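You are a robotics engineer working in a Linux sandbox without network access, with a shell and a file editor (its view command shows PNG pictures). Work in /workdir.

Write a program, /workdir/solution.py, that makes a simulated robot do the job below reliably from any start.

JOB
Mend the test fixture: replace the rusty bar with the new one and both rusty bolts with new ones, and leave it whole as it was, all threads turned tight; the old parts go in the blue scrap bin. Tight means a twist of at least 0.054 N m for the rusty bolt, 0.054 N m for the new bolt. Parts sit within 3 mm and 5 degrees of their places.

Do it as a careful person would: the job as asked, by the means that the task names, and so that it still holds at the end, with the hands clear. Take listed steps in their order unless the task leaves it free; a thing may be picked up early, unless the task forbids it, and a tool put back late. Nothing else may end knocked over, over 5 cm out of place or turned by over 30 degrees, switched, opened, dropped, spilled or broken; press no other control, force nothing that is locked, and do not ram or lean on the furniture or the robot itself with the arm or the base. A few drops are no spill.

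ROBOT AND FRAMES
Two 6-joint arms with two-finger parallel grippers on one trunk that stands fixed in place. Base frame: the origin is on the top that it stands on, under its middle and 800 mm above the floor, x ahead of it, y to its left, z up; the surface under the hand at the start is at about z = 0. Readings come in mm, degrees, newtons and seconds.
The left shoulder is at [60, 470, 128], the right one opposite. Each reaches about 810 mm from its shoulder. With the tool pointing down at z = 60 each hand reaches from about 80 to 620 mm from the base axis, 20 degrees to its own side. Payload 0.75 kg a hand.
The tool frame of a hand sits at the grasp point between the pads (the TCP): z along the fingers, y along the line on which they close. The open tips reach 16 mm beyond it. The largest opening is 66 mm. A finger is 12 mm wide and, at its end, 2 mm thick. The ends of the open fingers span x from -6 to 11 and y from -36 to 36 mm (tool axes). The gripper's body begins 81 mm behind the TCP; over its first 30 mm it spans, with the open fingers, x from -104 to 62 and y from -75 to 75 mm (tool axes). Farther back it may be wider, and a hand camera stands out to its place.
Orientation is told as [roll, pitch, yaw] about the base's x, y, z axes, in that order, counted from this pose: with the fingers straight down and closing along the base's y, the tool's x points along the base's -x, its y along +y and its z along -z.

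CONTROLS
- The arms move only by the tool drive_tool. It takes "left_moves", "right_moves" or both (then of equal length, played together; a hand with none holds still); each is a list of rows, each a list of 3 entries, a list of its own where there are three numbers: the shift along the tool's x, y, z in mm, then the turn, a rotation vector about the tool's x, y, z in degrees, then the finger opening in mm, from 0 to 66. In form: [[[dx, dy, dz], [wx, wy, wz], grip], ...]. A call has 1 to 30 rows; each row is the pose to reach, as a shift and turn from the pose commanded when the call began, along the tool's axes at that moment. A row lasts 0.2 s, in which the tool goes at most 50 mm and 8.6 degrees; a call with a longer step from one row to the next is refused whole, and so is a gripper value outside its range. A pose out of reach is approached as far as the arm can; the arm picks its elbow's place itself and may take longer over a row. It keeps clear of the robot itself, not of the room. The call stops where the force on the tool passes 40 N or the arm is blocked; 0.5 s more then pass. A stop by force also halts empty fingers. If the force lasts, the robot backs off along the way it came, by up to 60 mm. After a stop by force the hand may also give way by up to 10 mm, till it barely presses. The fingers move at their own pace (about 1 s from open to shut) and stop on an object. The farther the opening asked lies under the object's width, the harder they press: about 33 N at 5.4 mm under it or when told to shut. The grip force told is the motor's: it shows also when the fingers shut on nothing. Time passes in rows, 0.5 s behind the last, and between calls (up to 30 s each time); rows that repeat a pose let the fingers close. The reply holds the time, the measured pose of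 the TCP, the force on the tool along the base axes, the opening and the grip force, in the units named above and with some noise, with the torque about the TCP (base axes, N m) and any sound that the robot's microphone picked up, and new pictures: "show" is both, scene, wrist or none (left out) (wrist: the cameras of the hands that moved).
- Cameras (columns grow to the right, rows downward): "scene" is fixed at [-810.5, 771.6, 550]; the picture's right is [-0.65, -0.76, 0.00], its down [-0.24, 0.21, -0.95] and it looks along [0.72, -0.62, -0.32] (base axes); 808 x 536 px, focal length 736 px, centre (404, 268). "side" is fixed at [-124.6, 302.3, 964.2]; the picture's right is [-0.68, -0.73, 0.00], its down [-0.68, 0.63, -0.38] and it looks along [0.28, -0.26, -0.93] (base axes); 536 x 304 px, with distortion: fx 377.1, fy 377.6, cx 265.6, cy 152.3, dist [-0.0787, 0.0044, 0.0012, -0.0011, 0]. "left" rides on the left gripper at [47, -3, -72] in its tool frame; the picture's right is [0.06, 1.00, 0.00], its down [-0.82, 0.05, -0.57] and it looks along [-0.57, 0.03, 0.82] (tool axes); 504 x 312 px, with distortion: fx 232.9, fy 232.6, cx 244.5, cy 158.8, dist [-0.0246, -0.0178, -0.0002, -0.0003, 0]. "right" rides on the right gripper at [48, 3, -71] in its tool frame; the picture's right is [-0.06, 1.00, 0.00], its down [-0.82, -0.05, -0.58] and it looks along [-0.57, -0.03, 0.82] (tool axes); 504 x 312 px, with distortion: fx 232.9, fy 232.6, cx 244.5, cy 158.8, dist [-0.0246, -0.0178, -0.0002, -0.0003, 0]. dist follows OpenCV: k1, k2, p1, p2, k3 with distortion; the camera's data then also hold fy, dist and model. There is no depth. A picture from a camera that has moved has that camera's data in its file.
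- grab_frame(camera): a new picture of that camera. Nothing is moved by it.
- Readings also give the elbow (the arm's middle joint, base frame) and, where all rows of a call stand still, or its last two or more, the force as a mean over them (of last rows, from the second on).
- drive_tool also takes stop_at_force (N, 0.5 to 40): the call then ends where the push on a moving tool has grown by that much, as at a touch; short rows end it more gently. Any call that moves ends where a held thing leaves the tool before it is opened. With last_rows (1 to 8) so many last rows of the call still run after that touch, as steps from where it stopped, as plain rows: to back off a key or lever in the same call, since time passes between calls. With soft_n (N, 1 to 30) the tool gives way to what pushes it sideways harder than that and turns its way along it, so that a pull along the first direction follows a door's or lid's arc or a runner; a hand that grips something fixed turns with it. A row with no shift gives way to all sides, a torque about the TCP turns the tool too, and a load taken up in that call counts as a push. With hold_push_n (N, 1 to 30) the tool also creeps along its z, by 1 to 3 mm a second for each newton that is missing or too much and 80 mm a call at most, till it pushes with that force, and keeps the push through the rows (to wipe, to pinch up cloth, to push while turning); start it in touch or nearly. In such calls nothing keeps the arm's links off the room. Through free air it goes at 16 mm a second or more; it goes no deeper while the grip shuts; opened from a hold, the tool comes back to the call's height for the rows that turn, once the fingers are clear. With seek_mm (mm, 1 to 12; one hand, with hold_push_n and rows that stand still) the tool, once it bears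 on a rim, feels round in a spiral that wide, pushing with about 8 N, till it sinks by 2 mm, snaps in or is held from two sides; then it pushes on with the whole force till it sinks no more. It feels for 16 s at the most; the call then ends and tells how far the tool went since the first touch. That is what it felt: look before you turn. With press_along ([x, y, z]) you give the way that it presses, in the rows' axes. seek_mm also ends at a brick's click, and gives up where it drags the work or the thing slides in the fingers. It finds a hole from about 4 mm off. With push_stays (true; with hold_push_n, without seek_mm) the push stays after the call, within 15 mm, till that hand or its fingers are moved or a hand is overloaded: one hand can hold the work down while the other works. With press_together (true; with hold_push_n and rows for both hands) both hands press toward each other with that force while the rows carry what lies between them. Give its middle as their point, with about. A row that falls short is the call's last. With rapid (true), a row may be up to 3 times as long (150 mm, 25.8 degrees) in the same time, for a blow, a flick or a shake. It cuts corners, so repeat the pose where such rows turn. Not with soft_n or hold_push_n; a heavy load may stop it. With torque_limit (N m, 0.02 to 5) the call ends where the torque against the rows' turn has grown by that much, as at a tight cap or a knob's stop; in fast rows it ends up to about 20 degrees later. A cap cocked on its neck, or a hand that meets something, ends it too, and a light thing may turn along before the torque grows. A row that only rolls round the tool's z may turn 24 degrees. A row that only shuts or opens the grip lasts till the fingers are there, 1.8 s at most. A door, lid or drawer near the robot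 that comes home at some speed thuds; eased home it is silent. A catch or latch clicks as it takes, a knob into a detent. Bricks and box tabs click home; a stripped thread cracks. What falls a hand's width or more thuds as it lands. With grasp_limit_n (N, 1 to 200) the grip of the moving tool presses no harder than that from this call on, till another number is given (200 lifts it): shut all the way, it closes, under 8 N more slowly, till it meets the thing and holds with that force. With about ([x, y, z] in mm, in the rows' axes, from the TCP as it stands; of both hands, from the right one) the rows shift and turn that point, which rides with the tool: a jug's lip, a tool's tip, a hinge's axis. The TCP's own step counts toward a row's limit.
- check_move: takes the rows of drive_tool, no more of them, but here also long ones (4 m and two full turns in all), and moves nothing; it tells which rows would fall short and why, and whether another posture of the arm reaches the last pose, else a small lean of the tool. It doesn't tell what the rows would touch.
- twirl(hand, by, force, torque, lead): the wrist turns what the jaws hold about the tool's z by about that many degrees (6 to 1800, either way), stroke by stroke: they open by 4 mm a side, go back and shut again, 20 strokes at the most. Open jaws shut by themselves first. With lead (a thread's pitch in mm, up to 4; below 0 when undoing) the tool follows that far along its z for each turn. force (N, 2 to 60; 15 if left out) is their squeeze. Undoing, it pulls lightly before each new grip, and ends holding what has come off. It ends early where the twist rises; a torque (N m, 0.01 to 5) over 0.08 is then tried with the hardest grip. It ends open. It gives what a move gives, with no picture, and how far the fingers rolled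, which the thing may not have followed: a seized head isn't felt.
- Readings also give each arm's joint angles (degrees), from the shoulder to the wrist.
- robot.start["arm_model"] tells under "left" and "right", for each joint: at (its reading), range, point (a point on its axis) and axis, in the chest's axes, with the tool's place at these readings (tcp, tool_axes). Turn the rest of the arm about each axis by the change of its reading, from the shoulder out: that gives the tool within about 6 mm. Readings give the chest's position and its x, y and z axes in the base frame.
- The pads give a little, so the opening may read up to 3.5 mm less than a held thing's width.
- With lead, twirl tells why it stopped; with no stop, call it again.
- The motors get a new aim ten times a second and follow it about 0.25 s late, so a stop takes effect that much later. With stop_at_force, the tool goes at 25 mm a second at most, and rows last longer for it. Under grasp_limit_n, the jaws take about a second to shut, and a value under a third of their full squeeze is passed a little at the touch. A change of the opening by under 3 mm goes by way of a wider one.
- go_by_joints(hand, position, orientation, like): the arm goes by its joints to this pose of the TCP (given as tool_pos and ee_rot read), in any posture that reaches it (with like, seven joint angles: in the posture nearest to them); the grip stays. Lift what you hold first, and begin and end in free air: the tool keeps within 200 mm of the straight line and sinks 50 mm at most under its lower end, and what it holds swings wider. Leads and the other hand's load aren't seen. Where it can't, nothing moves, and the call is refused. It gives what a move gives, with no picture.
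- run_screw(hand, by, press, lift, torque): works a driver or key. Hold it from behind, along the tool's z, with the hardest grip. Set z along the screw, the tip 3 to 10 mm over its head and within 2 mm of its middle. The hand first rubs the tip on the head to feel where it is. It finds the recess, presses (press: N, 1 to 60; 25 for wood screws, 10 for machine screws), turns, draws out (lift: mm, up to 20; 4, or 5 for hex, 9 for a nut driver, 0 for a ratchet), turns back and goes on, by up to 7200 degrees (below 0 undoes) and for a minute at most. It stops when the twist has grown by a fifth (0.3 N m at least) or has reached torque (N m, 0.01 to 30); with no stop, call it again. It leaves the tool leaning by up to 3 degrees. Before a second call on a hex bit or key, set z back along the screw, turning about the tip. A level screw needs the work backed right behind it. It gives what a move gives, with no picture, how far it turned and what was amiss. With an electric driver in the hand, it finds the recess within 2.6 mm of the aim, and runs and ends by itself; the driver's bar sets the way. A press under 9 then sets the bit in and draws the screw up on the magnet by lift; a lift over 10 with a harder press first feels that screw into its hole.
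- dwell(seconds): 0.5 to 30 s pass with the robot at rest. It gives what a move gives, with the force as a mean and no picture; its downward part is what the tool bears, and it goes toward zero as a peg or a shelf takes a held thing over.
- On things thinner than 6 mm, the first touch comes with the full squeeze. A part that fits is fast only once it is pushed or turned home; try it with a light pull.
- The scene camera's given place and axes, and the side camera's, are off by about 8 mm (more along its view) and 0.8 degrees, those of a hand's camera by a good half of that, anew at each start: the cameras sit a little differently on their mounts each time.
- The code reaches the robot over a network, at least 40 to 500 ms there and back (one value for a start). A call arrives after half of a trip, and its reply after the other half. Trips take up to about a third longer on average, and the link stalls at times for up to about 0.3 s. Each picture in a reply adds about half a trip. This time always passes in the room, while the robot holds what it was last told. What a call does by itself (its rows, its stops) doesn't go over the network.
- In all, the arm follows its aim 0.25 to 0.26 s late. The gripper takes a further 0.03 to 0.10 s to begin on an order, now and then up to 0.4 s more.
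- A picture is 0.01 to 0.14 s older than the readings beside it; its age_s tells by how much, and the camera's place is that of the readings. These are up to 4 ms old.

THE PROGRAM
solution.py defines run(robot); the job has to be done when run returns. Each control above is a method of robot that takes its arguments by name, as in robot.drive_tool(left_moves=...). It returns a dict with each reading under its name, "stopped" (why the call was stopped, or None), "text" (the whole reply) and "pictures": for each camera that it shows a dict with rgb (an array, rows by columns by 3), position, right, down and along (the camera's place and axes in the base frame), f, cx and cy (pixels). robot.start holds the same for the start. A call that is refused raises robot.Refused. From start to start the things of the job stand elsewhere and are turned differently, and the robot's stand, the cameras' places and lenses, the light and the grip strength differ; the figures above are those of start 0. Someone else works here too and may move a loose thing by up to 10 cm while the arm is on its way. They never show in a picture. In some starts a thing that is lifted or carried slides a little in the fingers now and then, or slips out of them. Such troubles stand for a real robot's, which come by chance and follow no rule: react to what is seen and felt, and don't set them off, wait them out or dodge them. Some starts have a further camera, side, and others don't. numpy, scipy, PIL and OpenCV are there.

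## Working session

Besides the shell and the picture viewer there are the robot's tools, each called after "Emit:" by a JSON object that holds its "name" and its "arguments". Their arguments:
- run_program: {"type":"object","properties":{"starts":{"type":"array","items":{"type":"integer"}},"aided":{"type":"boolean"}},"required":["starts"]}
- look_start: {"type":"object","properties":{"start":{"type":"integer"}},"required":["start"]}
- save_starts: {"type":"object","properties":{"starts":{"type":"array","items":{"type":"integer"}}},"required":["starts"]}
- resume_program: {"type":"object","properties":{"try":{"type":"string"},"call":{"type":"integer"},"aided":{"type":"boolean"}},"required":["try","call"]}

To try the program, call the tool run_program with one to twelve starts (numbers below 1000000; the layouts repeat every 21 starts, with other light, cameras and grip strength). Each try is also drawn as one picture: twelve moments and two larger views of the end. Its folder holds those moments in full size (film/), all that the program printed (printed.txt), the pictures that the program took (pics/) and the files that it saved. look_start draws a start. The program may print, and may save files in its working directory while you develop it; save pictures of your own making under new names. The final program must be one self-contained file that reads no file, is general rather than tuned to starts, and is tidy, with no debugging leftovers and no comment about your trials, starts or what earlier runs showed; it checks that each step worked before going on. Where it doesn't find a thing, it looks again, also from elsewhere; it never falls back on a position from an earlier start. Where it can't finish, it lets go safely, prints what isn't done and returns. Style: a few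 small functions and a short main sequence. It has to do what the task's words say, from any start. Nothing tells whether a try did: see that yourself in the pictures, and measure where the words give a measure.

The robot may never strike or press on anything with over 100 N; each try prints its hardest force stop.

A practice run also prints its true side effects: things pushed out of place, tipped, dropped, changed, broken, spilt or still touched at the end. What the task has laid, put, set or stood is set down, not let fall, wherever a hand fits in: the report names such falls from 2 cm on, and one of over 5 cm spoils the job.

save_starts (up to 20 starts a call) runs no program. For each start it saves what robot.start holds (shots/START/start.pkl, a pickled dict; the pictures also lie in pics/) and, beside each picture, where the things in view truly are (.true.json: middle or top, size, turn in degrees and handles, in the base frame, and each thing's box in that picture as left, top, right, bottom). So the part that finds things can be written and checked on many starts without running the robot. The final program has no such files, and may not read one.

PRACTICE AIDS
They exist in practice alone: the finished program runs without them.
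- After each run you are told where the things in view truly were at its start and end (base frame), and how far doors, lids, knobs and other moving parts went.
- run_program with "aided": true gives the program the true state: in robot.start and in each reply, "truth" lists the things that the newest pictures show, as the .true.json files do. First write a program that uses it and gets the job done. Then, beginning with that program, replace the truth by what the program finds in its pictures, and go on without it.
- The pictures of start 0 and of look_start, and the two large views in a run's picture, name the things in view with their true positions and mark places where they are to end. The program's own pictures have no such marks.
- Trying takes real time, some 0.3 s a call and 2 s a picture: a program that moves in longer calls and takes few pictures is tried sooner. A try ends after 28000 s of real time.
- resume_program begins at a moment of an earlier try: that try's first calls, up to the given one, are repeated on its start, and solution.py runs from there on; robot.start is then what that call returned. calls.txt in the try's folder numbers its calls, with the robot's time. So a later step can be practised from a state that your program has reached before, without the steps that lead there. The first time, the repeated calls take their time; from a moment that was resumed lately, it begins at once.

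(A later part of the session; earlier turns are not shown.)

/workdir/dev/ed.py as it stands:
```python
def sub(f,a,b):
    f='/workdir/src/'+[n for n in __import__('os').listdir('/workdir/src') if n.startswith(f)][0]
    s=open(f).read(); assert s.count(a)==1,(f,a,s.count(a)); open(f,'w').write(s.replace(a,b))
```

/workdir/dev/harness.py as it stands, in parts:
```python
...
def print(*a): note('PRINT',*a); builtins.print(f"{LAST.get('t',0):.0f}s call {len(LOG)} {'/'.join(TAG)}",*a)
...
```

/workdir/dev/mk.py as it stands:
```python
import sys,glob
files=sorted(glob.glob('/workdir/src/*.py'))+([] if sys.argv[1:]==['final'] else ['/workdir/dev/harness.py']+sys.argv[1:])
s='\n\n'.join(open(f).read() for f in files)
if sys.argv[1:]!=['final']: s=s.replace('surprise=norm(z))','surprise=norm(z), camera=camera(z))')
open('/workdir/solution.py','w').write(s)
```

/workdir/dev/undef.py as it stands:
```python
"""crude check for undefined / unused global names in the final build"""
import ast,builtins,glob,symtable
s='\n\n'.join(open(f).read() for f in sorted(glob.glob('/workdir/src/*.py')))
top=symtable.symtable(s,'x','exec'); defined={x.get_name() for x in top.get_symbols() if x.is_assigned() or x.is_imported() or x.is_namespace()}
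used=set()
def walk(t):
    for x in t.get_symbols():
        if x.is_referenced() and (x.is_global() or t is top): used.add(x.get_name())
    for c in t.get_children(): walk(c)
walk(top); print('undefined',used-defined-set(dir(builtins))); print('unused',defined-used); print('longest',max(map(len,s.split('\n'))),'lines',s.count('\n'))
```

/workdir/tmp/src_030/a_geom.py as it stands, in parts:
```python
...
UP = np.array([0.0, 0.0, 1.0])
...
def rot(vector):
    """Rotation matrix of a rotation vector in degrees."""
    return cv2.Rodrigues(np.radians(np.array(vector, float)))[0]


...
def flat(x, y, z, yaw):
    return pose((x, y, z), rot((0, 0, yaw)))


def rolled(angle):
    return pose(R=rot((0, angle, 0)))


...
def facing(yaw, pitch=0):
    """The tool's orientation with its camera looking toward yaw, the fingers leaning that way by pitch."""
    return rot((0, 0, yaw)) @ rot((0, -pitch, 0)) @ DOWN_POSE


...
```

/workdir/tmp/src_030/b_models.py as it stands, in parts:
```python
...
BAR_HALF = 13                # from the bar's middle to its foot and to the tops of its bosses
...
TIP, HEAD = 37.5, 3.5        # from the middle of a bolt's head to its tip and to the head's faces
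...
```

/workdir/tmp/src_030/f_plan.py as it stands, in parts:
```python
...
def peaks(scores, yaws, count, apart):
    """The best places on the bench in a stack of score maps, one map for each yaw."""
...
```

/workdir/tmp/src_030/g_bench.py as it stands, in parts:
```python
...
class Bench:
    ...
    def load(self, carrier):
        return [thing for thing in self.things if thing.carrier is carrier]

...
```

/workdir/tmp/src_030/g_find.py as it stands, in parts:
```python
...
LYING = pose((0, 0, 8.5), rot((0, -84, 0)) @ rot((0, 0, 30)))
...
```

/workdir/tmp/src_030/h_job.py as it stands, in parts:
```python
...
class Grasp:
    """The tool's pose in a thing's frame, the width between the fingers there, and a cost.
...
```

```bash
cd /workdir; cat > dev/t70.py <<'E'
import pickle,glob,numpy as np,sys
for f in sorted(glob.glob('/workdir/runs/0[23]*/log.pkl')):
    try: s,L=pickle.load(open(f,'rb'))
    except Exception as e: continue
    mx={}
    for i,(n,tag,k,o) in enumerate(L):
        if n!='drive_tool': continue
        side='left' if 'left_moves' in k else 'right'
        q=o[side+'_joint angles']
        if "robot's body" in o['text'] : print(f[14:-8],i,tag,side,q,o[side+'_tool_pos'],o[side+'_ee_rot'])
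        elif q[3]>mx.get(side,(0,))[0]: mx[side]=(q[3],q[1],q[5],o[side+'_tool_pos'])
    print(f[14:-8],mx)
E
python dev/t70.py 2>&1 | tail -70 | cut -c1-220; python - <<'E'
import pickle
s,L=pickle.load(open('/workdir/runs/030_start9/log.pkl','rb'))
print(s['arm_model']['left'])
E
```

```text
020_start37 {'right': (149.6, -16.3, 46.2, [91.5, -279.4, 27.3]), 'left': (149.8, -15.3, 44.0, [98.4, 276.2, 23.1])}
021_start37 {'right': (149.6, -16.3, 46.2, [91.5, -279.4, 27.3]), 'left': (149.8, -15.3, 44.0, [98.4, 276.2, 23.1])}
023_start25 {'right': (142.6, -8.8, 48.2, [149.4, -265.5, 26.7]), 'left': (158.6, -29.3, 25.7, [55.8, 247.9, 48.0])}
023_start27 {'right': (124.2, -41.3, 97.1, [132.6, -345.1, 230.1]), 'left': (161.7, -34.1, 29.8, [201.5, 325.6, 46.9])}
023_start33 {'right': (150.9, -27.2, 57.8, [126.8, -324.3, 56.0]), 'left': (138.5, 0.9, 35.3, [-6.9, 165.1, 20.7])}
023_start55 {'right': (123.9, -42.2, 97.6, [131.0, -347.1, 233.5]), 'left': (162.0, -35.3, 33.2, [190.0, 327.1, 46.7])}
024_start42 {'right': (138.8, -5.6, 47.0, [58.9, -222.1, 27.4]), 'left': (161.4, -33.7, 42.0, [44.3, 287.0, 47.5])}
024_start43 {'right': (129.1, -3.1, 53.6, [135.3, -192.1, 55.1]), 'left': (148.7, -32.4, 38.0, [189.7, 261.5, 100.8])}
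024_start44 {'right': (152.5, -20.0, 48.3, [65.8, -298.0, 28.2]), 'left': (146.1, -30.2, 41.5, [202.0, 264.2, 104.2])}
024_start47 {'right': (141.1, -14.3, 53.0, [111.3, -251.2, 54.2]), 'left': (142.0, -23.3, 39.7, [210.6, 238.8, 100.3])}
024_start49 261 insert/pick left [47.9, -44.6, 0.0, 152.5, 24.8, 75.5, -101.8] [74.2, 333.3, 108.8] [0.1, -24.0, -142.6]
024_start49 273 insert/pick left [115.1, -40.3, 0.0, 163.7, -24.3, 38.2, 51.0] [33.6, 294.0, 49.7] [1.0, -25.4, -81.0]
024_start49 305 insert/pick left [71.8, -33.7, 0.0, 159.5, 30.4, 48.7, -89.2] [36.8, 296.5, 53.1] [1.0, -24.3, -141.9]
024_start49 {'right': (127.2, -1.8, 55.0, [132.2, -185.8, 56.3]), 'left': (163.8, -40.2, 38.0, [33.8, 294.2, 48.9])}
024_start50 {'right': (141.9, -15.3, 57.0, [104.6, -268.3, 54.7]), 'left': (157.1, -23.1, 32.6, [102.0, 274.4, 25.1])}
024_start51 {'right': (135.7, -8.1, 55.6, [56.1, -224.5, 52.4]), 'left': (158.6, -28.4, 28.2, [218.0, 326.9, 41.6])}
024_start53 {'right': (147.5, -21.8, 54.5, [36.7, -284.4, 54.3]), 'left': (134.9, -2.4, 49.4, [76.7, 203.5, 31.5])}
025_start45 {'right': (151.7, -19.1, 46.7, [54.7, -288.8, 28.2]), 'left': (130.7, 2.7, 44.0, [20.1, 155.7, 30.1])}
025_start52 {'right': (149.0, -24.1, 53.5, [152.5, -309.7, 55.7]), 'left': (127.9, -11.7, 65.9, [77.4, 211.2, 101.9])}
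025_start56 {'right': (148.0, -23.1, 54.8, [56.3, -284.8, 56.3]), 'left': (154.9, -44.5, 47.1, [122.9, 284.1, 100.2])}
025_start57 {'right': (149.6, -16.7, 48.8, [135.4, -300.6, 28.9]), 'left': (147.4, -11.4, 42.0, [131.4, 261.2, 21.6])}
025_start58 {'right': (149.2, -16.2, 46.9, [93.6, -279.8, 28.3]), 'left': (155.6, -20.7, 37.9, [99.5, 282.0, 22.3])}
025_start59 {'right': (142.3, -15.5, 53.6, [55.3, -254.1, 53.3]), 'left': (153.0, -20.5, 36.2, [89.6, 243.7, 42.1])}
025_start60 {'right': (131.1, 0.3, 49.3, [122.3, -193.4, 29.2]), 'left': (150.4, -14.8, 20.6, [88.7, 191.7, 42.5])}
025_start61 {'right': (146.3, -13.5, 47.4, [44.8, -263.1, 30.0]), 'left': (152.2, -17.3, 32.7, [128.2, 256.8, 26.0])}
025_start62 {'right': (138.1, -11.5, 53.0, [65.1, -229.4, 55.2]), 'left': (151.3, -18.8, 27.1, [204.7, 251.2, 49.9])}
025_start68 {'right': (140.3, -13.5, 54.1, [112.0, -250.1, 54.8]), 'left': (141.8, -23.6, 39.9, [209.9, 238.2, 102.2])}
025_start70 {'right': (126.9, -1.7, 55.4, [132.9, -185.1, 57.0]), 'left': (154.9, -23.2, 29.9, [23.5, 237.5, 46.5])}
025_start76 {'right': (125.9, -37.5, 91.0, [177.3, -351.2, 210.9]), 'left': (159.7, -31.8, 31.1, [195.3, 313.3, 48.0])}
026_start68 {'right': (140.3, -13.5, 54.1, [112.0, -250.1, 54.8]), 'left': (141.8, -23.6, 39.9, [209.9, 238.2, 102.2])}
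027_start52 {'right': (149.1, -24.6, 53.4, [153.9, -311.1, 56.6]), 'left': (126.8, -38.2, 92.3, [166.1, 353.0, 208.3])}
027_start57 {'right': (150.0, -16.7, 48.1, [137.0, -301.7, 27.4]), 'left': (147.5, -11.5, 41.9, [130.6, 261.1, 21.8])}
027_start60 429 insert/pick left [92.1, -22.0, 0.0, 140.7, -7.1, 84.2, 155.4] [80.0, 340.2, 101.8] [4.0, -23.6, 60.3]
027_start60 {'right': (131.8, -0.2, 48.6, [120.7, -194.4, 29.5]), 'left': (155.6, -31.1, 56.0, [82.3, 329.4, 46.4])}
027_start68 {'right': (141.1, -14.1, 53.1, [114.1, -252.4, 53.6]), 'left': (142.6, -24.6, 38.1, [207.4, 236.3, 103.0])}
028_start52 {'right': (149.6, -24.8, 52.5, [156.4, -312.6, 54.8]), 'left': (157.6, -27.6, 30.7, [129.1, 264.1, 45.3])}
028_start63 {'right': (138.4, -5.1, 47.3, [57.7, -220.8, 27.0]), 'left': (143.4, -8.8, 45.5, [179.5, 278.0, 23.0])}
028_start64 {'right': (130.1, -3.3, 52.0, [134.9, -193.1, 51.5]), 'left': (155.4, -40.5, 50.7, [22.6, 288.1, 84.9])}
028_start65 {'right': (152.4, -20.0, 48.6, [66.8, -298.6, 28.3]), 'left': (146.6, -28.4, 39.1, [202.2, 259.7, 96.6])}
028_start66 {'right': (151.1, -18.2, 46.9, [50.9, -286.7, 28.0]), 'left': (141.6, -6.7, 36.9, [-26.1, 218.4, 23.9])}
028_start67 {'right': (143.7, -17.1, 54.6, [103.2, -269.0, 53.8]), 'left': (158.8, -29.7, 25.7, [57.2, 248.9, 48.0])}
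029_start0 {'right': (139.0, -4.7, 45.8, [57.9, -220.6, 22.9]), 'left': (152.6, -51.0, 46.0, [134.0, 276.9, 135.9])}
029_start1 {'right': (129.0, -3.0, 53.7, [136.1, -192.7, 54.6]), 'left': (158.6, -24.3, 20.0, [216.1, 297.4, 37.0])}
029_start2 {'right': (150.2, -26.2, 56.9, [20.1, -307.9, 56.0]), 'left': (146.6, -10.2, 32.7, [132.5, 229.7, 21.0])}
029_start5 {'right': (140.9, -15.0, 53.8, [113.4, -252.3, 57.3]), 'left': (153.3, -19.0, 44.8, [199.4, 360.7, 22.4])}
030_start12 {'right': (125.8, -37.6, 91.5, [168.2, -345.6, 211.9]), 'left': (159.7, -39.6, 31.5, [178.7, 268.2, 94.6])}
030_start8 {'right': (125.6, -37.1, 93.2, [173.1, -355.7, 211.4]), 'left': (150.7, -11.1, 44.7, [96.8, 257.9, 23.0])}
030_start9 108 pick left [22.4, -26.1, 0.0, 144.0, 18.0, 84.8, 14.6] [142.5, 369.5, 107.7] [-10.7, 26.4, -5.0]
030_start9 114 pick left [25.0, -24.9, 0.0, 143.6, 17.0, 84.6, 17.2] [140.5, 368.5, 105.1] [-8.1, 27.2, -4.7]
030_start9 146 pick left [37.1, -20.6, 0.0, 141.4, 15.2, 85.2, -148.6] [127.4, 353.6, 102.7] [-2.5, -29.6, 179.8]
030_start9 178 pick left [35.7, -20.7, 0.0, 141.5, 16.4, 85.7, -150.4] [126.4, 353.0, 104.1] [-0.7, -30.8, 179.3]
030_start9 210 pick left [36.2, -21.2, 0.0, 141.7, 16.4, 85.7, -150.0] [124.4, 353.0, 104.8] [-0.8, -30.5, 179.1]
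030_start9 242 pick left [36.3, -21.2, 0.0, 141.8, 16.5, 85.4, -149.8] [124.7, 352.4, 103.9] [-0.8, -30.4, 179.3]
030_start9 274 pick left [36.7, -20.0, 0.0, 141.3, 16.4, 85.9, -149.8] [124.7, 351.6, 103.5] [-1.5, -31.2, 179.1]
030_start9 306 pick left [36.5, -21.2, 0.0, 141.7, 16.5, 85.6, -150.0] [124.2, 352.2, 104.6] [-0.7, -30.5, 178.9]
030_start9 {'right': (125.7, -36.5, 91.5, [184.7, -357.2, 210.3]), 'left': (146.7, -35.3, 72.1, [121.3, 341.3, 98.6])}
{'at': [38.47, -2.05, 0.0, 92.69, -0.03, 90.22, 38.21], 'range': [[-175.0, 175.0], [-104.0, 70.0], [0.0, 0.0], [2.0, 178.0], [-175.0, 175.0], [-105.0, 126.0], [-175.0, 175.0]], 'point': [[60.0, 470.0, -48.0], [60.0, 470.0, 0.0], [60.0, 470.0, 0.0], [98.2, 439.6, 302.0], [254.8, 315.2, 299.7], [333.1, 253.0, 298.6], [331.9, 254.0, 193.9]], 'axis': [[0.0, 0.0, -1.0], [0.6222, 0.7829, 0.0], [0.0, 0.0, 0.0], [0.6222, 0.7829, 0.0], [-0.7828, 0.6221, 0.0112], [0.6222, 0.7829, 0.0004], [0.0114, -0.0096, 0.9999]], 'slides': [False, False, False, False, False, False, False], 'tcp': [330.9, 254.9, 98.9], 'tool_axes': [[-0.9999, 0.0037, 0.0107], [0.0038, 0.9999, 0.0096], [-0.0106, 0.0096, -0.9999]]}
```

```bash
cd /workdir/dev; python - <<'E'
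from ed import sub
sub('h_job','''    top = -1 if "rusty" in bar.name else 0.5
    faces = [(0, (0, 0, top), 26), (90, (3, 0, -6), 14), (-90, (-3, 0, -6), 14), (180, (0, 0, -9), 26)]
    by_middle = [Grasp(point + UP * abs(pitch) / 25 * (roll == 0), rot((0, roll, 0)) @ facing(yaw, pitch), width, cost)
                 for roll, point, width in faces for yaw in (-90, 90)
                 for pitch, cost in ((25, 0), (12, 10), (0, 10), (45, 40), (-20, 40))]
    return by_boss if bar.hemmed else by_boss + by_middle
''','''    rusty, leans = "rusty" in bar.name, ((25, 0), (12, 10), (0, 10), (45, 40), (-20, 40))
    from_top = [Grasp(UP * ((-1 if rusty else 0.5) + abs(pitch) / 25), facing(yaw, pitch), 26, cost)
                for yaw in (-90, 90) for pitch, cost in leans]
    from_side = [Grasp((side, 0, -6), rot((0, 90 * side, 0)) @ facing(yaw, pitch), 14, cost, rusty)
                 for side in (1, -1) for yaw in (-90, 90) for pitch, cost in leans]
    return by_boss if bar.hemmed else by_boss + from_top + from_side
''')
sub('h_job','''    """By a boss; or by its middle, from whichever face is up, the fingertips keeping clear of the seat's lips."""''',
'''    """By a boss; or by its middle: from the top, the fingertips keeping clear of the seat's lips, or from a side."""''')
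sub('h_job','''    """Lists of poses for a thing on its side of the bench, where the last survey showed no edges.

    In the first list it is upright, in the next it lies, and in a last one a bar is about to tip from its back onto its side."""''',
'''    """Two lists of poses for a thing, upright and lying, on its side of the bench where the last survey showed no edges."""''')
sub('h_job','''    rests = [[flat(0, 0, TIP if "bolt" in thing.name else BAR_HALF, yaw) for yaw in range(0, 360, 45)]]
    if "bolt" in thing.name:
        rests += [[flat(0, -15 * side, 0, 90 * side) @ LYING]]
    else:
        rests += [[flat(0, 0, z, 90 * side) @ rolled(roll) @ flat(0, 0, 0, yaw) for yaw in (0, 180)]
                  for z, roll in ((BAR_HALF, -90), (BAR_HALF + 2, -135))]
    return [[T @ rest for T in peaks([near - clutter], (0,), 2, 60) for rest in kind] for kind in rests]
''','''    if "bolt" in thing.name:
        height, lying = TIP, [flat(0, -15 * side, 0, 90 * side) @ LYING]
    else:
        height, lying = BAR_HALF, [flat(0, 0, BAR_HALF, 90 * side) @ rolled(-90) @ flat(0, 0, 0, yaw) for yaw in (0, 180)]
    standing = [flat(0, 0, height, yaw) for yaw in range(0, 360, 45)]
    return [[T @ rest for T in peaks([near - clutter], (0,), 2, 60) for rest in rests] for rests in (standing, lying)]
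''')
sub('h_job','for yaw in (0, 180) for roll in range(0, 360, 90)]','for yaw in (0, 180) for roll in (0, 90, -90)]')
sub('g_find','(0, 90, 180, 270)','(0, 90, -90)')
sub('g_bench','(30, 30, 60, 20, 20, 20)','(30, 30, 150, 20, 20, 20)')
E
cd ..; python dev/mk.py; python dev/undef.py; cd dev; time python dry.py "[0,3,7,13]" | tail -30
```

```text
undefined set()
unused {'run'}
longest 133 lines 1525
0 y-20 r90/0>147:8+296 l26/0>-90:17+3 l-87/25>-90:12+3 l-5/25>-90:34+4 elbow(37, unscrew, r) lim(18, 4, unscrew, r) 
3 y-70 r90/0>175:8+301 l-57/12>-90:15+4 l-63/25>-90:10+3 r88/25>90:5+5 elbow(52, insert, r) lim(13, 5, scrap, r) 
7 y30 r90/0>-12:8+301 l-91/0>-90:7+3 l-78/25>-90:19+4 l-20/25>-90:33+5 elbow(43, unscrew, r) lim(23, 2, insert, l) 
13 y30 r90/0>-6:8+302 l-107/0>-90:4+3 l-63/25>-90:12+4 RELAY[194. 158.   8.]l-60/84>90:2+28 RELAY[194. 173.  38.]l90/50>-120:99+14 l-30/25>-90:15+5 elbow(43, unscrew, r) lim(12, 5, insert, l) insert/far side:4.1
real	0m44.455s
user	1m15.862s
sys	0m0.681s
```

Emit:
{"name": "run_program", "arguments": {"starts": [100,101,102,103,104,105,106,107,108,109,110]}}

```text
start 100: the program ran to its end; ended at 895 s after 468 calls; force stops 0; side effects: none; picture: runs/031_start100/film.png
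truly, at the start (base frame, mm): new bar middle [100.0, 283.0, 13.0], turned -118.0 degrees; new bolt middle [225.0, 30.0, 20.0], turned 165.0 degrees; new bolt middle [229.0, 155.0, 20.0], turned 92.0 degrees; rusty bar middle [120.0, -70.0, 63.0], turned -90.0 degrees; rusty bolt middle [120.0, -42.0, 63.0], turned -90.0 degrees; rusty bolt middle [120.0, -98.0, 63.0], turned -90.0 degrees; blue scrap bin top [94.0, -278.0, 3.0], turned -117.0 degrees; fixture leaflet middle [385.0, 139.0, 133.0], turned -93.0 degrees; parts bin middle [432.0, -211.0, 38.0], turned -92.0 degrees; vise release button middle [515.0, -73.0, 48.0], slid to -0.0 (shut 0.0, open 6.0); test fixture middle [120.0, -70.0, 27.0], turned -90.0 degrees; spares board middle [105.0, 118.0, 12.0], turned -97.0 degrees; vise handle middle [564.0, -186.0, 47.0], turned to 0.0 degrees (shut 0.0, open 360.0); blue scrap bin middle [93.0, -278.0, 38.0], turned -117.0 degrees; vise jaw middle [564.0, -4.0, 33.0], slid to 61.6 (shut 0.0, open 97.0)
truly, at the end (base frame, mm): new bar middle [120.0, -70.0, 63.0], turned -90.0 degrees; new bolt middle [120.0, -42.0, 63.0], turned 103.0 degrees; new bolt middle [120.0, -98.0, 63.0], turned 50.0 degrees; rusty bar middle [100.0, -282.0, 16.0], turned -27.0 degrees; rusty bolt middle [48.0, -284.0, 23.0], turned 152.0 degrees; rusty bolt middle [72.0, -237.0, 23.0], turned 153.0 degrees; blue scrap bin top [94.0, -278.0, 3.0], turned -117.0 degrees; blue scrap bin middle [93.0, -278.0, 38.0], turned -117.0 degrees; spares board middle [105.0, 118.0, 12.0], turned -97.0 degrees; fixture leaflet middle [385.0, 139.0, 133.0], turned -93.0 degrees; test fixture middle [120.0, -70.0, 27.0], turned -90.0 degrees; test block middle [245.0, 590.0, 34.0], turned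 -102.0 degrees; parts bin middle [432.0, -211.0, 38.0], turned -92.0 degrees; test block middle [395.0, 610.0, 34.0], turned -82.0 degrees
truly, parts that move: vise release button slides from 0 (shut) to 6 (open) mm: -0 at the start, -0 to -0 on the way, -0 at the end; vise handle turns from 0 (shut) to 360 (open) degrees: 0 at the start, 0 to 0 on the way, 0 at the end; vise jaw slides from 0 (shut) to 97 (open) mm: 61.6 at the start, 61.6 to 61.6 on the way, 61.6 at the end
895s call 468  The fixture is mended.

start 101: the program ran to its end; ended at 1114 s after 502 calls; force stops 0; side effects: none; picture: runs/031_start101/film.png
truly, at the start (base frame, mm): new bar middle [220.0, 142.0, 13.0], turned 52.0 degrees; new bolt middle [86.0, 234.0, 20.0], turned 40.0 degrees; new bolt middle [148.0, 47.0, 20.0], turned 45.0 degrees; rusty bar middle [120.0, -70.0, 63.0], turned -90.0 degrees; rusty bolt middle [120.0, -42.0, 63.0], turned -90.0 degrees; rusty bolt middle [120.0, -98.0, 63.0], turned -90.0 degrees; blue scrap bin top [98.0, -241.0, 3.0], turned -103.0 degrees; fixture leaflet middle [380.0, 81.0, 133.0], turned -88.0 degrees; parts bin middle [432.0, -211.0, 38.0], turned -92.0 degrees; vise handle middle [564.0, -186.0, 47.0], turned to 0.0 degrees (shut 0.0, open 360.0); long bolt middle [555.0, 24.0, 89.0], turned -90.0 degrees; vise release button middle [515.0, -73.0, 48.0], slid to -0.0 (shut 0.0, open 6.0); test block middle [563.0, 41.0, 43.0], turned -90.0 degrees; vise jaw middle [564.0, -4.0, 33.0], slid to 61.6 (shut 0.0, open 97.0); spares board middle [100.0, 130.0, 12.0], turned -90.0 degrees; test fixture middle [120.0, -70.0, 27.0], turned -90.0 degrees
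truly, at the end (base frame, mm): new bar middle [120.0, -70.0, 63.0], turned -89.0 degrees; new bolt middle [120.0, -98.0, 63.0], turned -77.0 degrees; new bolt middle [120.0, -42.0, 63.0], turned 42.0 degrees; rusty bar middle [105.0, -244.0, 16.0], turned -12.0 degrees; rusty bolt middle [55.0, -258.0, 23.0], turned 168.0 degrees; rusty bolt middle [65.0, -208.0, 23.0], turned 167.0 degrees; blue scrap bin top [98.0, -241.0, 3.0], turned -103.0 degrees; blue scrap bin middle [98.0, -241.0, 38.0], turned -103.0 degrees; spares board middle [100.0, 130.0, 12.0], turned -90.0 degrees; test fixture middle [120.0, -70.0, 27.0], turned -90.0 degrees; test block middle [245.0, 590.0, 34.0], turned -102.0 degrees; fixture leaflet middle [380.0, 81.0, 133.0], turned -88.0 degrees; parts bin middle [432.0, -211.0, 38.0], turned -92.0 degrees; short bolt middle [390.0, 592.0, 70.0], turned -82.0 degrees; test block middle [395.0, 610.0, 34.0], turned -82.0 degrees
truly, parts that move: vise handle turns from 0 (shut) to 360 (open) degrees: 0 at the start, 0 to 0 on the way, 0 at the end; vise release button slides from 0 (shut) to 6 (open) mm: -0 at the start, -0 to -0 on the way, -0 at the end; vise jaw slides from 0 (shut) to 97 (open) mm: 61.6 at the start, 61.6 to 61.6 on the way, 61.6 at the end
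1114s call 502  The fixture is mended.

start 102: the program ran to its end; ended at 1394 s after 638 calls; force stops 0; side effects: none; picture: runs/031_start102/film.png
truly, at the start (base frame, mm): new bar middle [82.0, 197.0, 21.0], turned -98.0 degrees; new bolt middle [182.0, 177.0, 20.0], turned 95.0 degrees; new bolt middle [89.0, 328.0, 20.0], turned -152.0 degrees; rusty bar middle [120.0, 30.0, 63.0], turned -90.0 degrees; rusty bolt middle [120.0, 58.0, 63.0], turned -90.0 degrees; rusty bolt middle [120.0, 2.0, 63.0], turned -90.0 degrees; blue scrap bin top [114.0, -191.0, 3.0], turned -125.0 degrees; parts bin middle [365.0, -590.0, 38.0], turned -90.0 degrees; medium bolt middle [383.0, -558.0, 7.0], turned -112.0 degrees; short bolt middle [371.0, -580.0, 14.0], turned -139.0 degrees; short bolt middle [375.0, -578.0, 8.0], turned -123.0 degrees; medium bolt middle [383.0, -584.0, 7.0], turned -124.0 degrees; medium bolt middle [352.0, -576.0, 8.0], turned -8.0 degrees; fixture leaflet middle [345.0, 246.0, 133.0], turned -96.0 degrees; pin rack middle [222.0, -635.0, 11.0], turned -90.0 degrees; short bolt middle [390.0, 692.0, 70.0], turned -82.0 degrees
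truly, at the end (base frame, mm): new bar middle [120.0, 30.0, 63.0], turned -90.0 degrees; new bolt middle [120.0, 2.0, 63.0], turned 40.0 degrees; new bolt middle [120.0, 58.0, 63.0], turned 21.0 degrees; rusty bar middle [122.0, -197.0, 16.0], turned -35.0 degrees; rusty bolt middle [72.0, -193.0, 23.0], turned 145.0 degrees; rusty bolt middle [99.0, -149.0, 23.0], turned -33.0 degrees; blue scrap bin top [114.0, -191.0, 3.0], turned -125.0 degrees; fixture leaflet middle [345.0, 246.0, 133.0], turned -96.0 degrees; blue scrap bin middle [114.0, -191.0, 38.0], turned -125.0 degrees; spares board middle [86.0, 216.0, 12.0], turned -98.0 degrees; test fixture middle [120.0, 30.0, 27.0], turned -90.0 degrees; pin rack middle [222.0, -635.0, 11.0], turned -90.0 degrees; medium bolt middle [383.0, -558.0, 7.0], turned -112.0 degrees; parts bin middle [365.0, -590.0, 38.0], turned -90.0 degrees; short bolt middle [371.0, -580.0, 14.0], turned -139.0 degrees; parts bin middle [432.0, -111.0, 38.0], turned -92.0 degrees
truly, parts that move: sash bolt slides from 0 (shut) to 22 (open) mm: -0 at the start, -0 to -0 on the way, -0 at the end; vise release button slides from 0 (shut) to 6 (open) mm: -0 at the start, -0 to -0 on the way, -0 at the end; vise jaw slides from 0 (shut) to 97 (open) mm: 61.6 at the start, 61.6 to 61.6 on the way, 61.6 at the end; vise handle turns from 0 (shut) to 360 (open) degrees: 0 at the start, 0 to 0 on the way, 0 at the end
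502s call 217  Trouble: something is in the way.
580s call 253  Trouble: the new bar is not seen in the fingers.
637s call 281  Trouble: the new bar is not seen in the fingers.
739s call 328  Trouble: the new bar is not seen in the fingers.
1393s call 638  The fixture is mended.

start 103: the simulator could not run this start; take another

start 104: the program ran to its end; ended at 1131 s after 617 calls; force stops 0; side effects: none; picture: runs/031_start104/film.png
truly, at the start (base frame, mm): new bar middle [28.0, 243.0, 19.0], turned 22.0 degrees; new bolt middle [205.0, 254.0, 20.0], turned 70.0 degrees; new bolt middle [203.0, 170.0, 20.0], turned 32.0 degrees; rusty bar middle [120.0, 30.0, 63.0], turned -90.0 degrees; rusty bolt middle [120.0, 58.0, 63.0], turned -90.0 degrees; rusty bolt middle [120.0, 2.0, 63.0], turned -90.0 degrees; blue scrap bin top [102.0, -204.0, 3.0], turned -85.0 degrees; parts bin middle [365.0, -590.0, 38.0], turned -90.0 degrees; medium bolt middle [383.0, -558.0, 7.0], turned -112.0 degrees; short bolt middle [371.0, -580.0, 14.0], turned -139.0 degrees; short bolt middle [375.0, -578.0, 8.0], turned -123.0 degrees; medium bolt middle [383.0, -584.0, 7.0], turned -124.0 degrees; medium bolt middle [352.0, -576.0, 8.0], turned -8.0 degrees; fixture leaflet middle [358.0, 251.0, 133.0], turned -94.0 degrees; pin rack middle [222.0, -635.0, 11.0], turned -90.0 degrees; spares board middle [100.0, 230.0, 12.0], turned -90.0 degrees
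truly, at the end (base frame, mm): new bar middle [121.0, 31.0, 63.0], turned 91.0 degrees; new bolt middle [120.0, 59.0, 63.0], turned 42.0 degrees; new bolt middle [121.0, 3.0, 63.0], turned -13.0 degrees; rusty bar middle [111.0, -207.0, 16.0], turned -175.0 degrees; rusty bolt middle [68.0, -233.0, 23.0], turned 66.0 degrees; rusty bolt middle [63.0, -182.0, 23.0], turned 64.0 degrees; blue scrap bin top [102.0, -204.0, 3.0], turned -85.0 degrees; spares board middle [100.0, 230.0, 12.0], turned -90.0 degrees; blue scrap bin middle [102.0, -204.0, 38.0], turned -85.0 degrees; fixture leaflet middle [358.0, 251.0, 133.0], turned -94.0 degrees; test fixture middle [121.0, 31.0, 27.0], turned -89.0 degrees; pin rack middle [222.0, -635.0, 11.0], turned -90.0 degrees; medium bolt middle [383.0, -558.0, 7.0], turned -112.0 degrees; medium bolt middle [352.0, -576.0, 8.0], turned -8.0 degrees; parts bin middle [365.0, -590.0, 38.0], turned -90.0 degrees; short bolt middle [371.0, -580.0, 14.0], turned -139.0 degrees
truly, parts that move: vise release button slides from 0 (shut) to 6 (open) mm: -0 at the start, -0 to -0 on the way, -0 at the end; vise jaw slides from 0 (shut) to 97 (open) mm: 61.6 at the start, 61.6 to 61.6 on the way, 61.6 at the end; vise handle turns from 0 (shut) to 360 (open) degrees: 0 at the start, 0 to 0 on the way, 0 at the end
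844s call 445  Trouble: the fingers have not closed on the bolt's head.
1066s call 577  Trouble: the fingers have not closed on the bolt's head.
1130s call 617  The fixture is mended.

start 105: the program ran to its end; ended at 1031 s after 530 calls; force stops 0; side effects: none; picture: runs/031_start105/film.png
truly, at the start (base frame, mm): new bar middle [176.0, 276.0, 13.0], turned -154.0 degrees; new bolt middle [202.0, 59.0, 20.0], turned 3.0 degrees; new bolt middle [45.0, 290.0, 20.0], turned 25.0 degrees; rusty bar middle [120.0, -20.0, 63.0], turned -90.0 degrees; rusty bolt middle [120.0, 8.0, 63.0], turned -90.0 degrees; rusty bolt middle [120.0, -48.0, 63.0], turned -90.0 degrees; blue scrap bin top [55.0, -216.0, 3.0], turned -123.0 degrees; fixture leaflet middle [364.0, 201.0, 133.0], turned -86.0 degrees; test fixture middle [120.0, -20.0, 27.0], turned -90.0 degrees; parts bin middle [432.0, -161.0, 38.0], turned -92.0 degrees; vise release button middle [515.0, -23.0, 48.0], slid to -0.0 (shut 0.0, open 6.0); vise handle middle [564.0, -136.0, 47.0], turned to 0.0 degrees (shut 0.0, open 360.0); blue scrap bin middle [55.0, -216.0, 38.0], turned -123.0 degrees; spares board middle [37.0, 173.0, 12.0], turned -88.0 degrees; short bolt middle [390.0, 642.0, 70.0], turned -82.0 degrees; test block middle [245.0, 640.0, 34.0], turned -102.0 degrees
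truly, at the end (base frame, mm): new bar middle [119.0, -21.0, 63.0], turned 91.0 degrees; new bolt middle [119.0, -49.0, 63.0], turned -22.0 degrees; new bolt middle [118.0, 7.0, 63.0], turned 41.0 degrees; rusty bar middle [63.0, -216.0, 16.0], turned -33.0 degrees; rusty bolt middle [11.0, -213.0, 23.0], turned 86.0 degrees; rusty bolt middle [38.0, -174.0, 23.0], turned -33.0 degrees; blue scrap bin top [55.0, -216.0, 3.0], turned -123.0 degrees; blue scrap bin middle [55.0, -215.0, 38.0], turned -123.0 degrees; fixture leaflet middle [364.0, 201.0, 133.0], turned -86.0 degrees; spares board middle [37.0, 173.0, 12.0], turned -88.0 degrees; test fixture middle [118.0, -21.0, 27.0], turned -89.0 degrees; parts bin middle [432.0, -161.0, 38.0], turned -92.0 degrees; test block middle [245.0, 640.0, 34.0], turned -102.0 degrees; pin rack middle [222.0, -685.0, 11.0], turned -90.0 degrees; parts bin middle [364.0, -640.0, 38.0], turned -90.0 degrees
truly, parts that move: vise release button slides from 0 (shut) to 6 (open) mm: -0 at the start, -0 to -0 on the way, -0 at the end; vise handle turns from 0 (shut) to 360 (open) degrees: 0 at the start, 0 to 0 on the way, 0 at the end; vise jaw slides from 0 (shut) to 97 (open) mm: 61.6 at the start, 61.6 to 61.6 on the way, 61.6 at the end
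408s call 194  Trouble: stopped in row 4 (right hand): the held thing left the tool; the commanded pose is now the measured one.
1031s call 530  The fixture is mended.

start 106: the program ran to its end; ended at 1119 s after 556 calls; force stops 0; side effects: none; picture: runs/031_start106/film.png
truly, at the start (base frame, mm): new bar middle [43.0, 230.0, 21.0], turned -67.0 degrees; new bolt middle [218.0, 219.0, 20.0], turned 158.0 degrees; new bolt middle [197.0, 131.0, 20.0], turned -139.0 degrees; rusty bar middle [120.0, 30.0, 63.0], turned -90.0 degrees; rusty bolt middle [120.0, 58.0, 63.0], turned -90.0 degrees; rusty bolt middle [120.0, 2.0, 63.0], turned -90.0 degrees; blue scrap bin top [169.0, -165.0, 3.0], turned -73.0 degrees; parts bin middle [365.0, -590.0, 38.0], turned -90.0 degrees; medium bolt middle [383.0, -558.0, 7.0], turned -112.0 degrees; short bolt middle [371.0, -580.0, 14.0], turned -139.0 degrees; short bolt middle [375.0, -578.0, 8.0], turned -123.0 degrees; medium bolt middle [352.0, -576.0, 8.0], turned -8.0 degrees; medium bolt middle [383.0, -584.0, 7.0], turned -124.0 degrees; pin rack middle [222.0, -635.0, 11.0], turned -90.0 degrees; fixture leaflet middle [368.0, 180.0, 133.0], turned -91.0 degrees; short bolt middle [390.0, 692.0, 70.0], turned -82.0 degrees
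truly, at the end (base frame, mm): new bar middle [120.0, 29.0, 63.0], turned -90.0 degrees; new bolt middle [120.0, 57.0, 63.0], turned 71.0 degrees; new bolt middle [120.0, 1.0, 63.0], turned 68.0 degrees; rusty bar middle [178.0, -164.0, 16.0], turned -163.0 degrees; rusty bolt middle [141.0, -203.0, 23.0], turned -163.0 degrees; rusty bolt middle [125.0, -155.0, 23.0], turned -163.0 degrees; blue scrap bin top [169.0, -165.0, 3.0], turned -73.0 degrees; spares board middle [73.0, 242.0, 12.0], turned -67.0 degrees; blue scrap bin middle [168.0, -165.0, 38.0], turned -73.0 degrees; fixture leaflet middle [368.0, 180.0, 133.0], turned -91.0 degrees; test fixture middle [120.0, 29.0, 27.0], turned -90.0 degrees; pin rack middle [222.0, -635.0, 11.0], turned -90.0 degrees; medium bolt middle [383.0, -558.0, 7.0], turned -112.0 degrees; medium bolt middle [352.0, -576.0, 8.0], turned -8.0 degrees; parts bin middle [365.0, -590.0, 38.0], turned -90.0 degrees; short bolt middle [371.0, -580.0, 14.0], turned -139.0 degrees
truly, parts that move: vise release button slides from 0 (shut) to 6 (open) mm: -0 at the start, -0 to -0 on the way, -0 at the end; vise handle turns from 0 (shut) to 360 (open) degrees: 0 at the start, 0 to 0 on the way, 0 at the end; vise jaw slides from 0 (shut) to 97 (open) mm: 61.6 at the start, 61.6 to 61.6 on the way, 61.6 at the end
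1119s call 556  The fixture is mended.

start 107: the program ran to its end; ended at 1310 s after 558 calls; force stops 4, the hardest at 52 N; side effects: none; picture: runs/031_start107/film.png
truly, at the start (base frame, mm): new bar middle [84.0, 161.0, 21.0], turned -178.0 degrees; new bolt middle [214.0, 214.0, 20.0], turned -151.0 degrees; new bolt middle [224.0, -138.0, 20.0], turned 163.0 degrees; rusty bar middle [120.0, -70.0, 63.0], turned -90.0 degrees; rusty bolt middle [120.0, -42.0, 63.0], turned -90.0 degrees; rusty bolt middle [120.0, -98.0, 63.0], turned -90.0 degrees; blue scrap bin top [57.0, -293.0, 3.0], turned -104.0 degrees; fixture leaflet middle [377.0, 142.0, 133.0], turned -94.0 degrees; parts bin middle [432.0, -211.0, 38.0], turned -92.0 degrees; spares board middle [130.0, 112.0, 12.0], turned -101.0 degrees; test fixture middle [120.0, -70.0, 27.0], turned -90.0 degrees; vise release button middle [515.0, -73.0, 48.0], slid to -0.0 (shut 0.0, open 6.0); vise handle middle [564.0, -186.0, 47.0], turned to 0.0 degrees (shut 0.0, open 360.0); test block middle [563.0, 41.0, 43.0], turned -90.0 degrees; vise jaw middle [564.0, -4.0, 33.0], slid to 61.6 (shut 0.0, open 97.0); blue scrap bin middle [57.0, -293.0, 38.0], turned -104.0 degrees
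truly, at the end (base frame, mm): new bar middle [120.0, -70.0, 63.0], turned 90.0 degrees; new bolt middle [114.0, -179.0, 7.0], turned -131.0 degrees; new bolt middle [120.0, -42.0, 70.0], turned 177.0 degrees; rusty bar middle [65.0, -297.0, 16.0], turned -14.0 degrees; rusty bolt middle [15.0, -311.0, 23.0], turned 165.0 degrees; rusty bolt middle [26.0, -261.0, 23.0], turned -15.0 degrees; blue scrap bin top [57.0, -293.0, 3.0], turned -104.0 degrees; blue scrap bin middle [57.0, -293.0, 38.0], turned -104.0 degrees; spares board middle [130.0, 112.0, 12.0], turned -101.0 degrees; fixture leaflet middle [377.0, 142.0, 133.0], turned -94.0 degrees; test fixture middle [120.0, -70.0, 27.0], turned -90.0 degrees; test block middle [245.0, 590.0, 34.0], turned -102.0 degrees; parts bin middle [432.0, -211.0, 38.0], turned -92.0 degrees; short bolt middle [390.0, 592.0, 70.0], turned -82.0 degrees; test block middle [395.0, 610.0, 34.0], turned -82.0 degrees
truly, parts that move: vise release button slides from 0 (shut) to 6 (open) mm: -0 at the start, -0 to -0 on the way, -0 at the end; vise handle turns from 0 (shut) to 360 (open) degrees: 0 at the start, 0 to 0 on the way, 0 at the end; vise jaw slides from 0 (shut) to 97 (open) mm: 61.6 at the start, 61.6 to 61.6 on the way, 61.6 at the end
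706s call 317  Trouble: the new bolt is not in its hole.
794s call 349  Trouble: something is in the way.
870s call 381  Trouble: something is in the way.
965s call 417  Trouble: stopped in row 6 (right hand): the force on the tool passed its limit at 43 N (the readings are from after the stop); the commanded pose is now the measured one.
1042s call 449  Trouble: stopped in row 4 (right hand): the force on the tool passed its limit at 52 N (the readings are from after the stop); the commanded pose is now the measured one.
1125s call 482  Trouble: stopped in row 5 (right hand): the force on the tool passed its limit at 46 N (the readings are from after the stop); the commanded pose is now the measured one.
1205s call 516  Trouble: stopped in row 5 (right hand): the force on the tool passed its limit at 46 N (the readings are from after the stop); the commanded pose is now the measured one.
1293s call 552  Trouble: something is in the way.
1310s call 558  Not done: tightening new bolt 1, tightening new bolt 2.

start 108: the program ran to its end; ended at 914 s after 484 calls; force stops 0; side effects: none; picture: runs/031_start108/film.png
truly, at the start (base frame, mm): new bar middle [23.0, 158.0, 18.0], turned 123.0 degrees; new bolt middle [158.0, 40.0, 20.0], turned 27.0 degrees; new bolt middle [96.0, 141.0, 28.0], turned 178.0 degrees; rusty bar middle [120.0, -70.0, 63.0], turned -90.0 degrees; rusty bolt middle [120.0, -42.0, 63.0], turned -90.0 degrees; rusty bolt middle [120.0, -98.0, 63.0], turned -90.0 degrees; blue scrap bin top [49.0, -290.0, 3.0], turned -95.0 degrees; fixture leaflet middle [333.0, 180.0, 133.0], turned -84.0 degrees; test fixture middle [120.0, -70.0, 27.0], turned -90.0 degrees; parts bin middle [432.0, -211.0, 38.0], turned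 -92.0 degrees; spares board middle [100.0, 130.0, 12.0], turned -90.0 degrees; vise release button middle [515.0, -73.0, 48.0], slid to -0.0 (shut 0.0, open 6.0); test block middle [563.0, 41.0, 43.0], turned -90.0 degrees; vise handle middle [564.0, -186.0, 47.0], turned to 0.0 degrees (shut 0.0, open 360.0); vise jaw middle [564.0, -4.0, 33.0], slid to 61.6 (shut 0.0, open 97.0); parts bin middle [364.0, -690.0, 38.0], turned -90.0 degrees
truly, at the end (base frame, mm): new bar middle [120.0, -70.0, 63.0], turned 90.0 degrees; new bolt middle [120.0, -42.0, 63.0], turned -76.0 degrees; new bolt middle [120.0, -98.0, 63.0], turned 162.0 degrees; rusty bar middle [55.0, -289.0, 16.0], turned -5.0 degrees; rusty bolt middle [5.0, -314.0, 23.0], turned 175.0 degrees; rusty bolt middle [11.0, -256.0, 24.0], turned -5.0 degrees; blue scrap bin top [49.0, -289.0, 3.0], turned -95.0 degrees; blue scrap bin middle [49.0, -289.0, 38.0], turned -95.0 degrees; fixture leaflet middle [333.0, 180.0, 133.0], turned -84.0 degrees; spares board middle [100.0, 130.0, 12.0], turned -90.0 degrees; test fixture middle [120.0, -70.0, 27.0], turned -90.0 degrees; test block middle [245.0, 590.0, 34.0], turned -102.0 degrees; parts bin middle [432.0, -211.0, 38.0], turned -92.0 degrees; test block middle [395.0, 610.0, 34.0], turned -82.0 degrees
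truly, parts that move: vise release button slides from 0 (shut) to 6 (open) mm: -0 at the start, -0 to -0 on the way, -0 at the end; vise handle turns from 0 (shut) to 360 (open) degrees: 0 at the start, 0 to 0 on the way, 0 at the end; vise jaw slides from 0 (shut) to 97 (open) mm: 61.6 at the start, 61.6 to 61.6 on the way, 61.6 at the end
914s call 484  The fixture is mended.

start 109: the program ran to its end; ended at 937 s after 473 calls; force stops 0; side effects: none; picture: runs/031_start109/film.png
truly, at the start (base frame, mm): new bar middle [152.0, 207.0, 18.0], turned -29.0 degrees; new bolt middle [58.0, 251.0, 20.0], turned -58.0 degrees; new bolt middle [128.0, 55.0, 20.0], turned -34.0 degrees; rusty bar middle [120.0, -70.0, 63.0], turned -90.0 degrees; rusty bolt middle [120.0, -42.0, 63.0], turned -90.0 degrees; rusty bolt middle [120.0, -98.0, 63.0], turned -90.0 degrees; blue scrap bin top [138.0, -263.0, 3.0], turned -114.0 degrees; fixture leaflet middle [350.0, 126.0, 133.0], turned -87.0 degrees; parts bin middle [432.0, -211.0, 38.0], turned -92.0 degrees; vise release button middle [515.0, -73.0, 48.0], slid to -0.0 (shut 0.0, open 6.0); blue scrap bin middle [138.0, -262.0, 38.0], turned -114.0 degrees; test fixture middle [120.0, -70.0, 27.0], turned -90.0 degrees; long bolt middle [555.0, 24.0, 89.0], turned -90.0 degrees; spares board middle [100.0, 130.0, 12.0], turned -90.0 degrees; vise handle middle [564.0, -186.0, 47.0], turned to 0.0 degrees (shut 0.0, open 360.0); test block middle [563.0, 41.0, 43.0], turned -90.0 degrees
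truly, at the end (base frame, mm): new bar middle [121.0, -70.0, 63.0], turned -90.0 degrees; new bolt middle [120.0, -98.0, 63.0], turned -66.0 degrees; new bolt middle [120.0, -42.0, 63.0], turned -94.0 degrees; rusty bar middle [145.0, -265.0, 16.0], turned -23.0 degrees; rusty bolt middle [94.0, -272.0, 23.0], turned 156.0 degrees; rusty bolt middle [113.0, -223.0, 23.0], turned -22.0 degrees; blue scrap bin top [138.0, -263.0, 3.0], turned -114.0 degrees; blue scrap bin middle [138.0, -262.0, 38.0], turned -114.0 degrees; spares board middle [100.0, 126.0, 12.0], turned -90.0 degrees; fixture leaflet middle [350.0, 126.0, 133.0], turned -87.0 degrees; test fixture middle [120.0, -70.0, 27.0], turned -90.0 degrees; test block middle [245.0, 590.0, 34.0], turned -102.0 degrees; parts bin middle [432.0, -211.0, 38.0], turned -92.0 degrees; short bolt middle [390.0, 592.0, 70.0], turned -82.0 degrees; test block middle [395.0, 610.0, 34.0], turned -82.0 degrees
truly, parts that move: vise release button slides from 0 (shut) to 6 (open) mm: -0 at the start, -0 to -0 on the way, -0 at the end; vise handle turns from 0 (shut) to 360 (open) degrees: 0 at the start, 0 to 0 on the way, 0 at the end; vise jaw slides from 0 (shut) to 97 (open) mm: 61.6 at the start, 61.6 to 61.6 on the way, 61.6 at the end
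937s call 473  The fixture is mended.

start 110: the program ran to its end; ended at 986 s after 502 calls; force stops 0; side effects: none; picture: runs/031_start110/film.png
truly, at the start (base frame, mm): new bar middle [223.0, 52.0, 13.0], turned -83.0 degrees; new bolt middle [231.0, 140.0, 20.0], turned 88.0 degrees; new bolt middle [219.0, 186.0, 20.0], turned -162.0 degrees; rusty bar middle [120.0, -20.0, 63.0], turned -90.0 degrees; rusty bolt middle [120.0, 8.0, 63.0], turned -90.0 degrees; rusty bolt middle [120.0, -48.0, 63.0], turned -90.0 degrees; blue scrap bin top [137.0, -220.0, 3.0], turned -64.0 degrees; fixture leaflet middle [371.0, 136.0, 133.0], turned -86.0 degrees; parts bin middle [432.0, -161.0, 38.0], turned -92.0 degrees; vise release button middle [515.0, -23.0, 48.0], slid to -0.0 (shut 0.0, open 6.0); blue scrap bin middle [136.0, -220.0, 38.0], turned -64.0 degrees; vise handle middle [564.0, -136.0, 47.0], turned to 0.0 degrees (shut 0.0, open 360.0); test fixture middle [120.0, -20.0, 27.0], turned -90.0 degrees; test block middle [563.0, 91.0, 43.0], turned -90.0 degrees; spares board middle [113.0, 229.0, 12.0], turned -86.0 degrees; vise jaw middle [564.0, 46.0, 33.0], slid to 61.6 (shut 0.0, open 97.0)
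truly, at the end (base frame, mm): new bar middle [120.0, -20.0, 63.0], turned -90.0 degrees; new bolt middle [120.0, 8.0, 63.0], turned 20.0 degrees; new bolt middle [120.0, -48.0, 63.0], turned 80.0 degrees; rusty bar middle [144.0, -216.0, 16.0], turned -154.0 degrees; rusty bolt middle [114.0, -260.0, 23.0], turned -154.0 degrees; rusty bolt middle [91.0, -212.0, 23.0], turned -154.0 degrees; blue scrap bin top [137.0, -220.0, 3.0], turned -64.0 degrees; blue scrap bin middle [136.0, -220.0, 38.0], turned -64.0 degrees; spares board middle [113.0, 229.0, 12.0], turned -86.0 degrees; fixture leaflet middle [371.0, 136.0, 133.0], turned -86.0 degrees; test fixture middle [120.0, -20.0, 27.0], turned -90.0 degrees; parts bin middle [432.0, -161.0, 38.0], turned -92.0 degrees; test block middle [245.0, 640.0, 34.0], turned -102.0 degrees; short bolt middle [390.0, 642.0, 70.0], turned -82.0 degrees; pin rack middle [222.0, -685.0, 11.0], turned -90.0 degrees; parts bin middle [364.0, -640.0, 38.0], turned -90.0 degrees
truly, parts that move: vise release button slides from 0 (shut) to 6 (open) mm: -0 at the start, -0 to -0 on the way, -0 at the end; vise handle turns from 0 (shut) to 360 (open) degrees: 0 at the start, 0 to 0 on the way, 0 at the end; vise jaw slides from 0 (shut) to 97 (open) mm: 61.6 at the start, 61.6 to 61.6 on the way, 61.6 at the end
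986s call 502  The fixture is mended.
```

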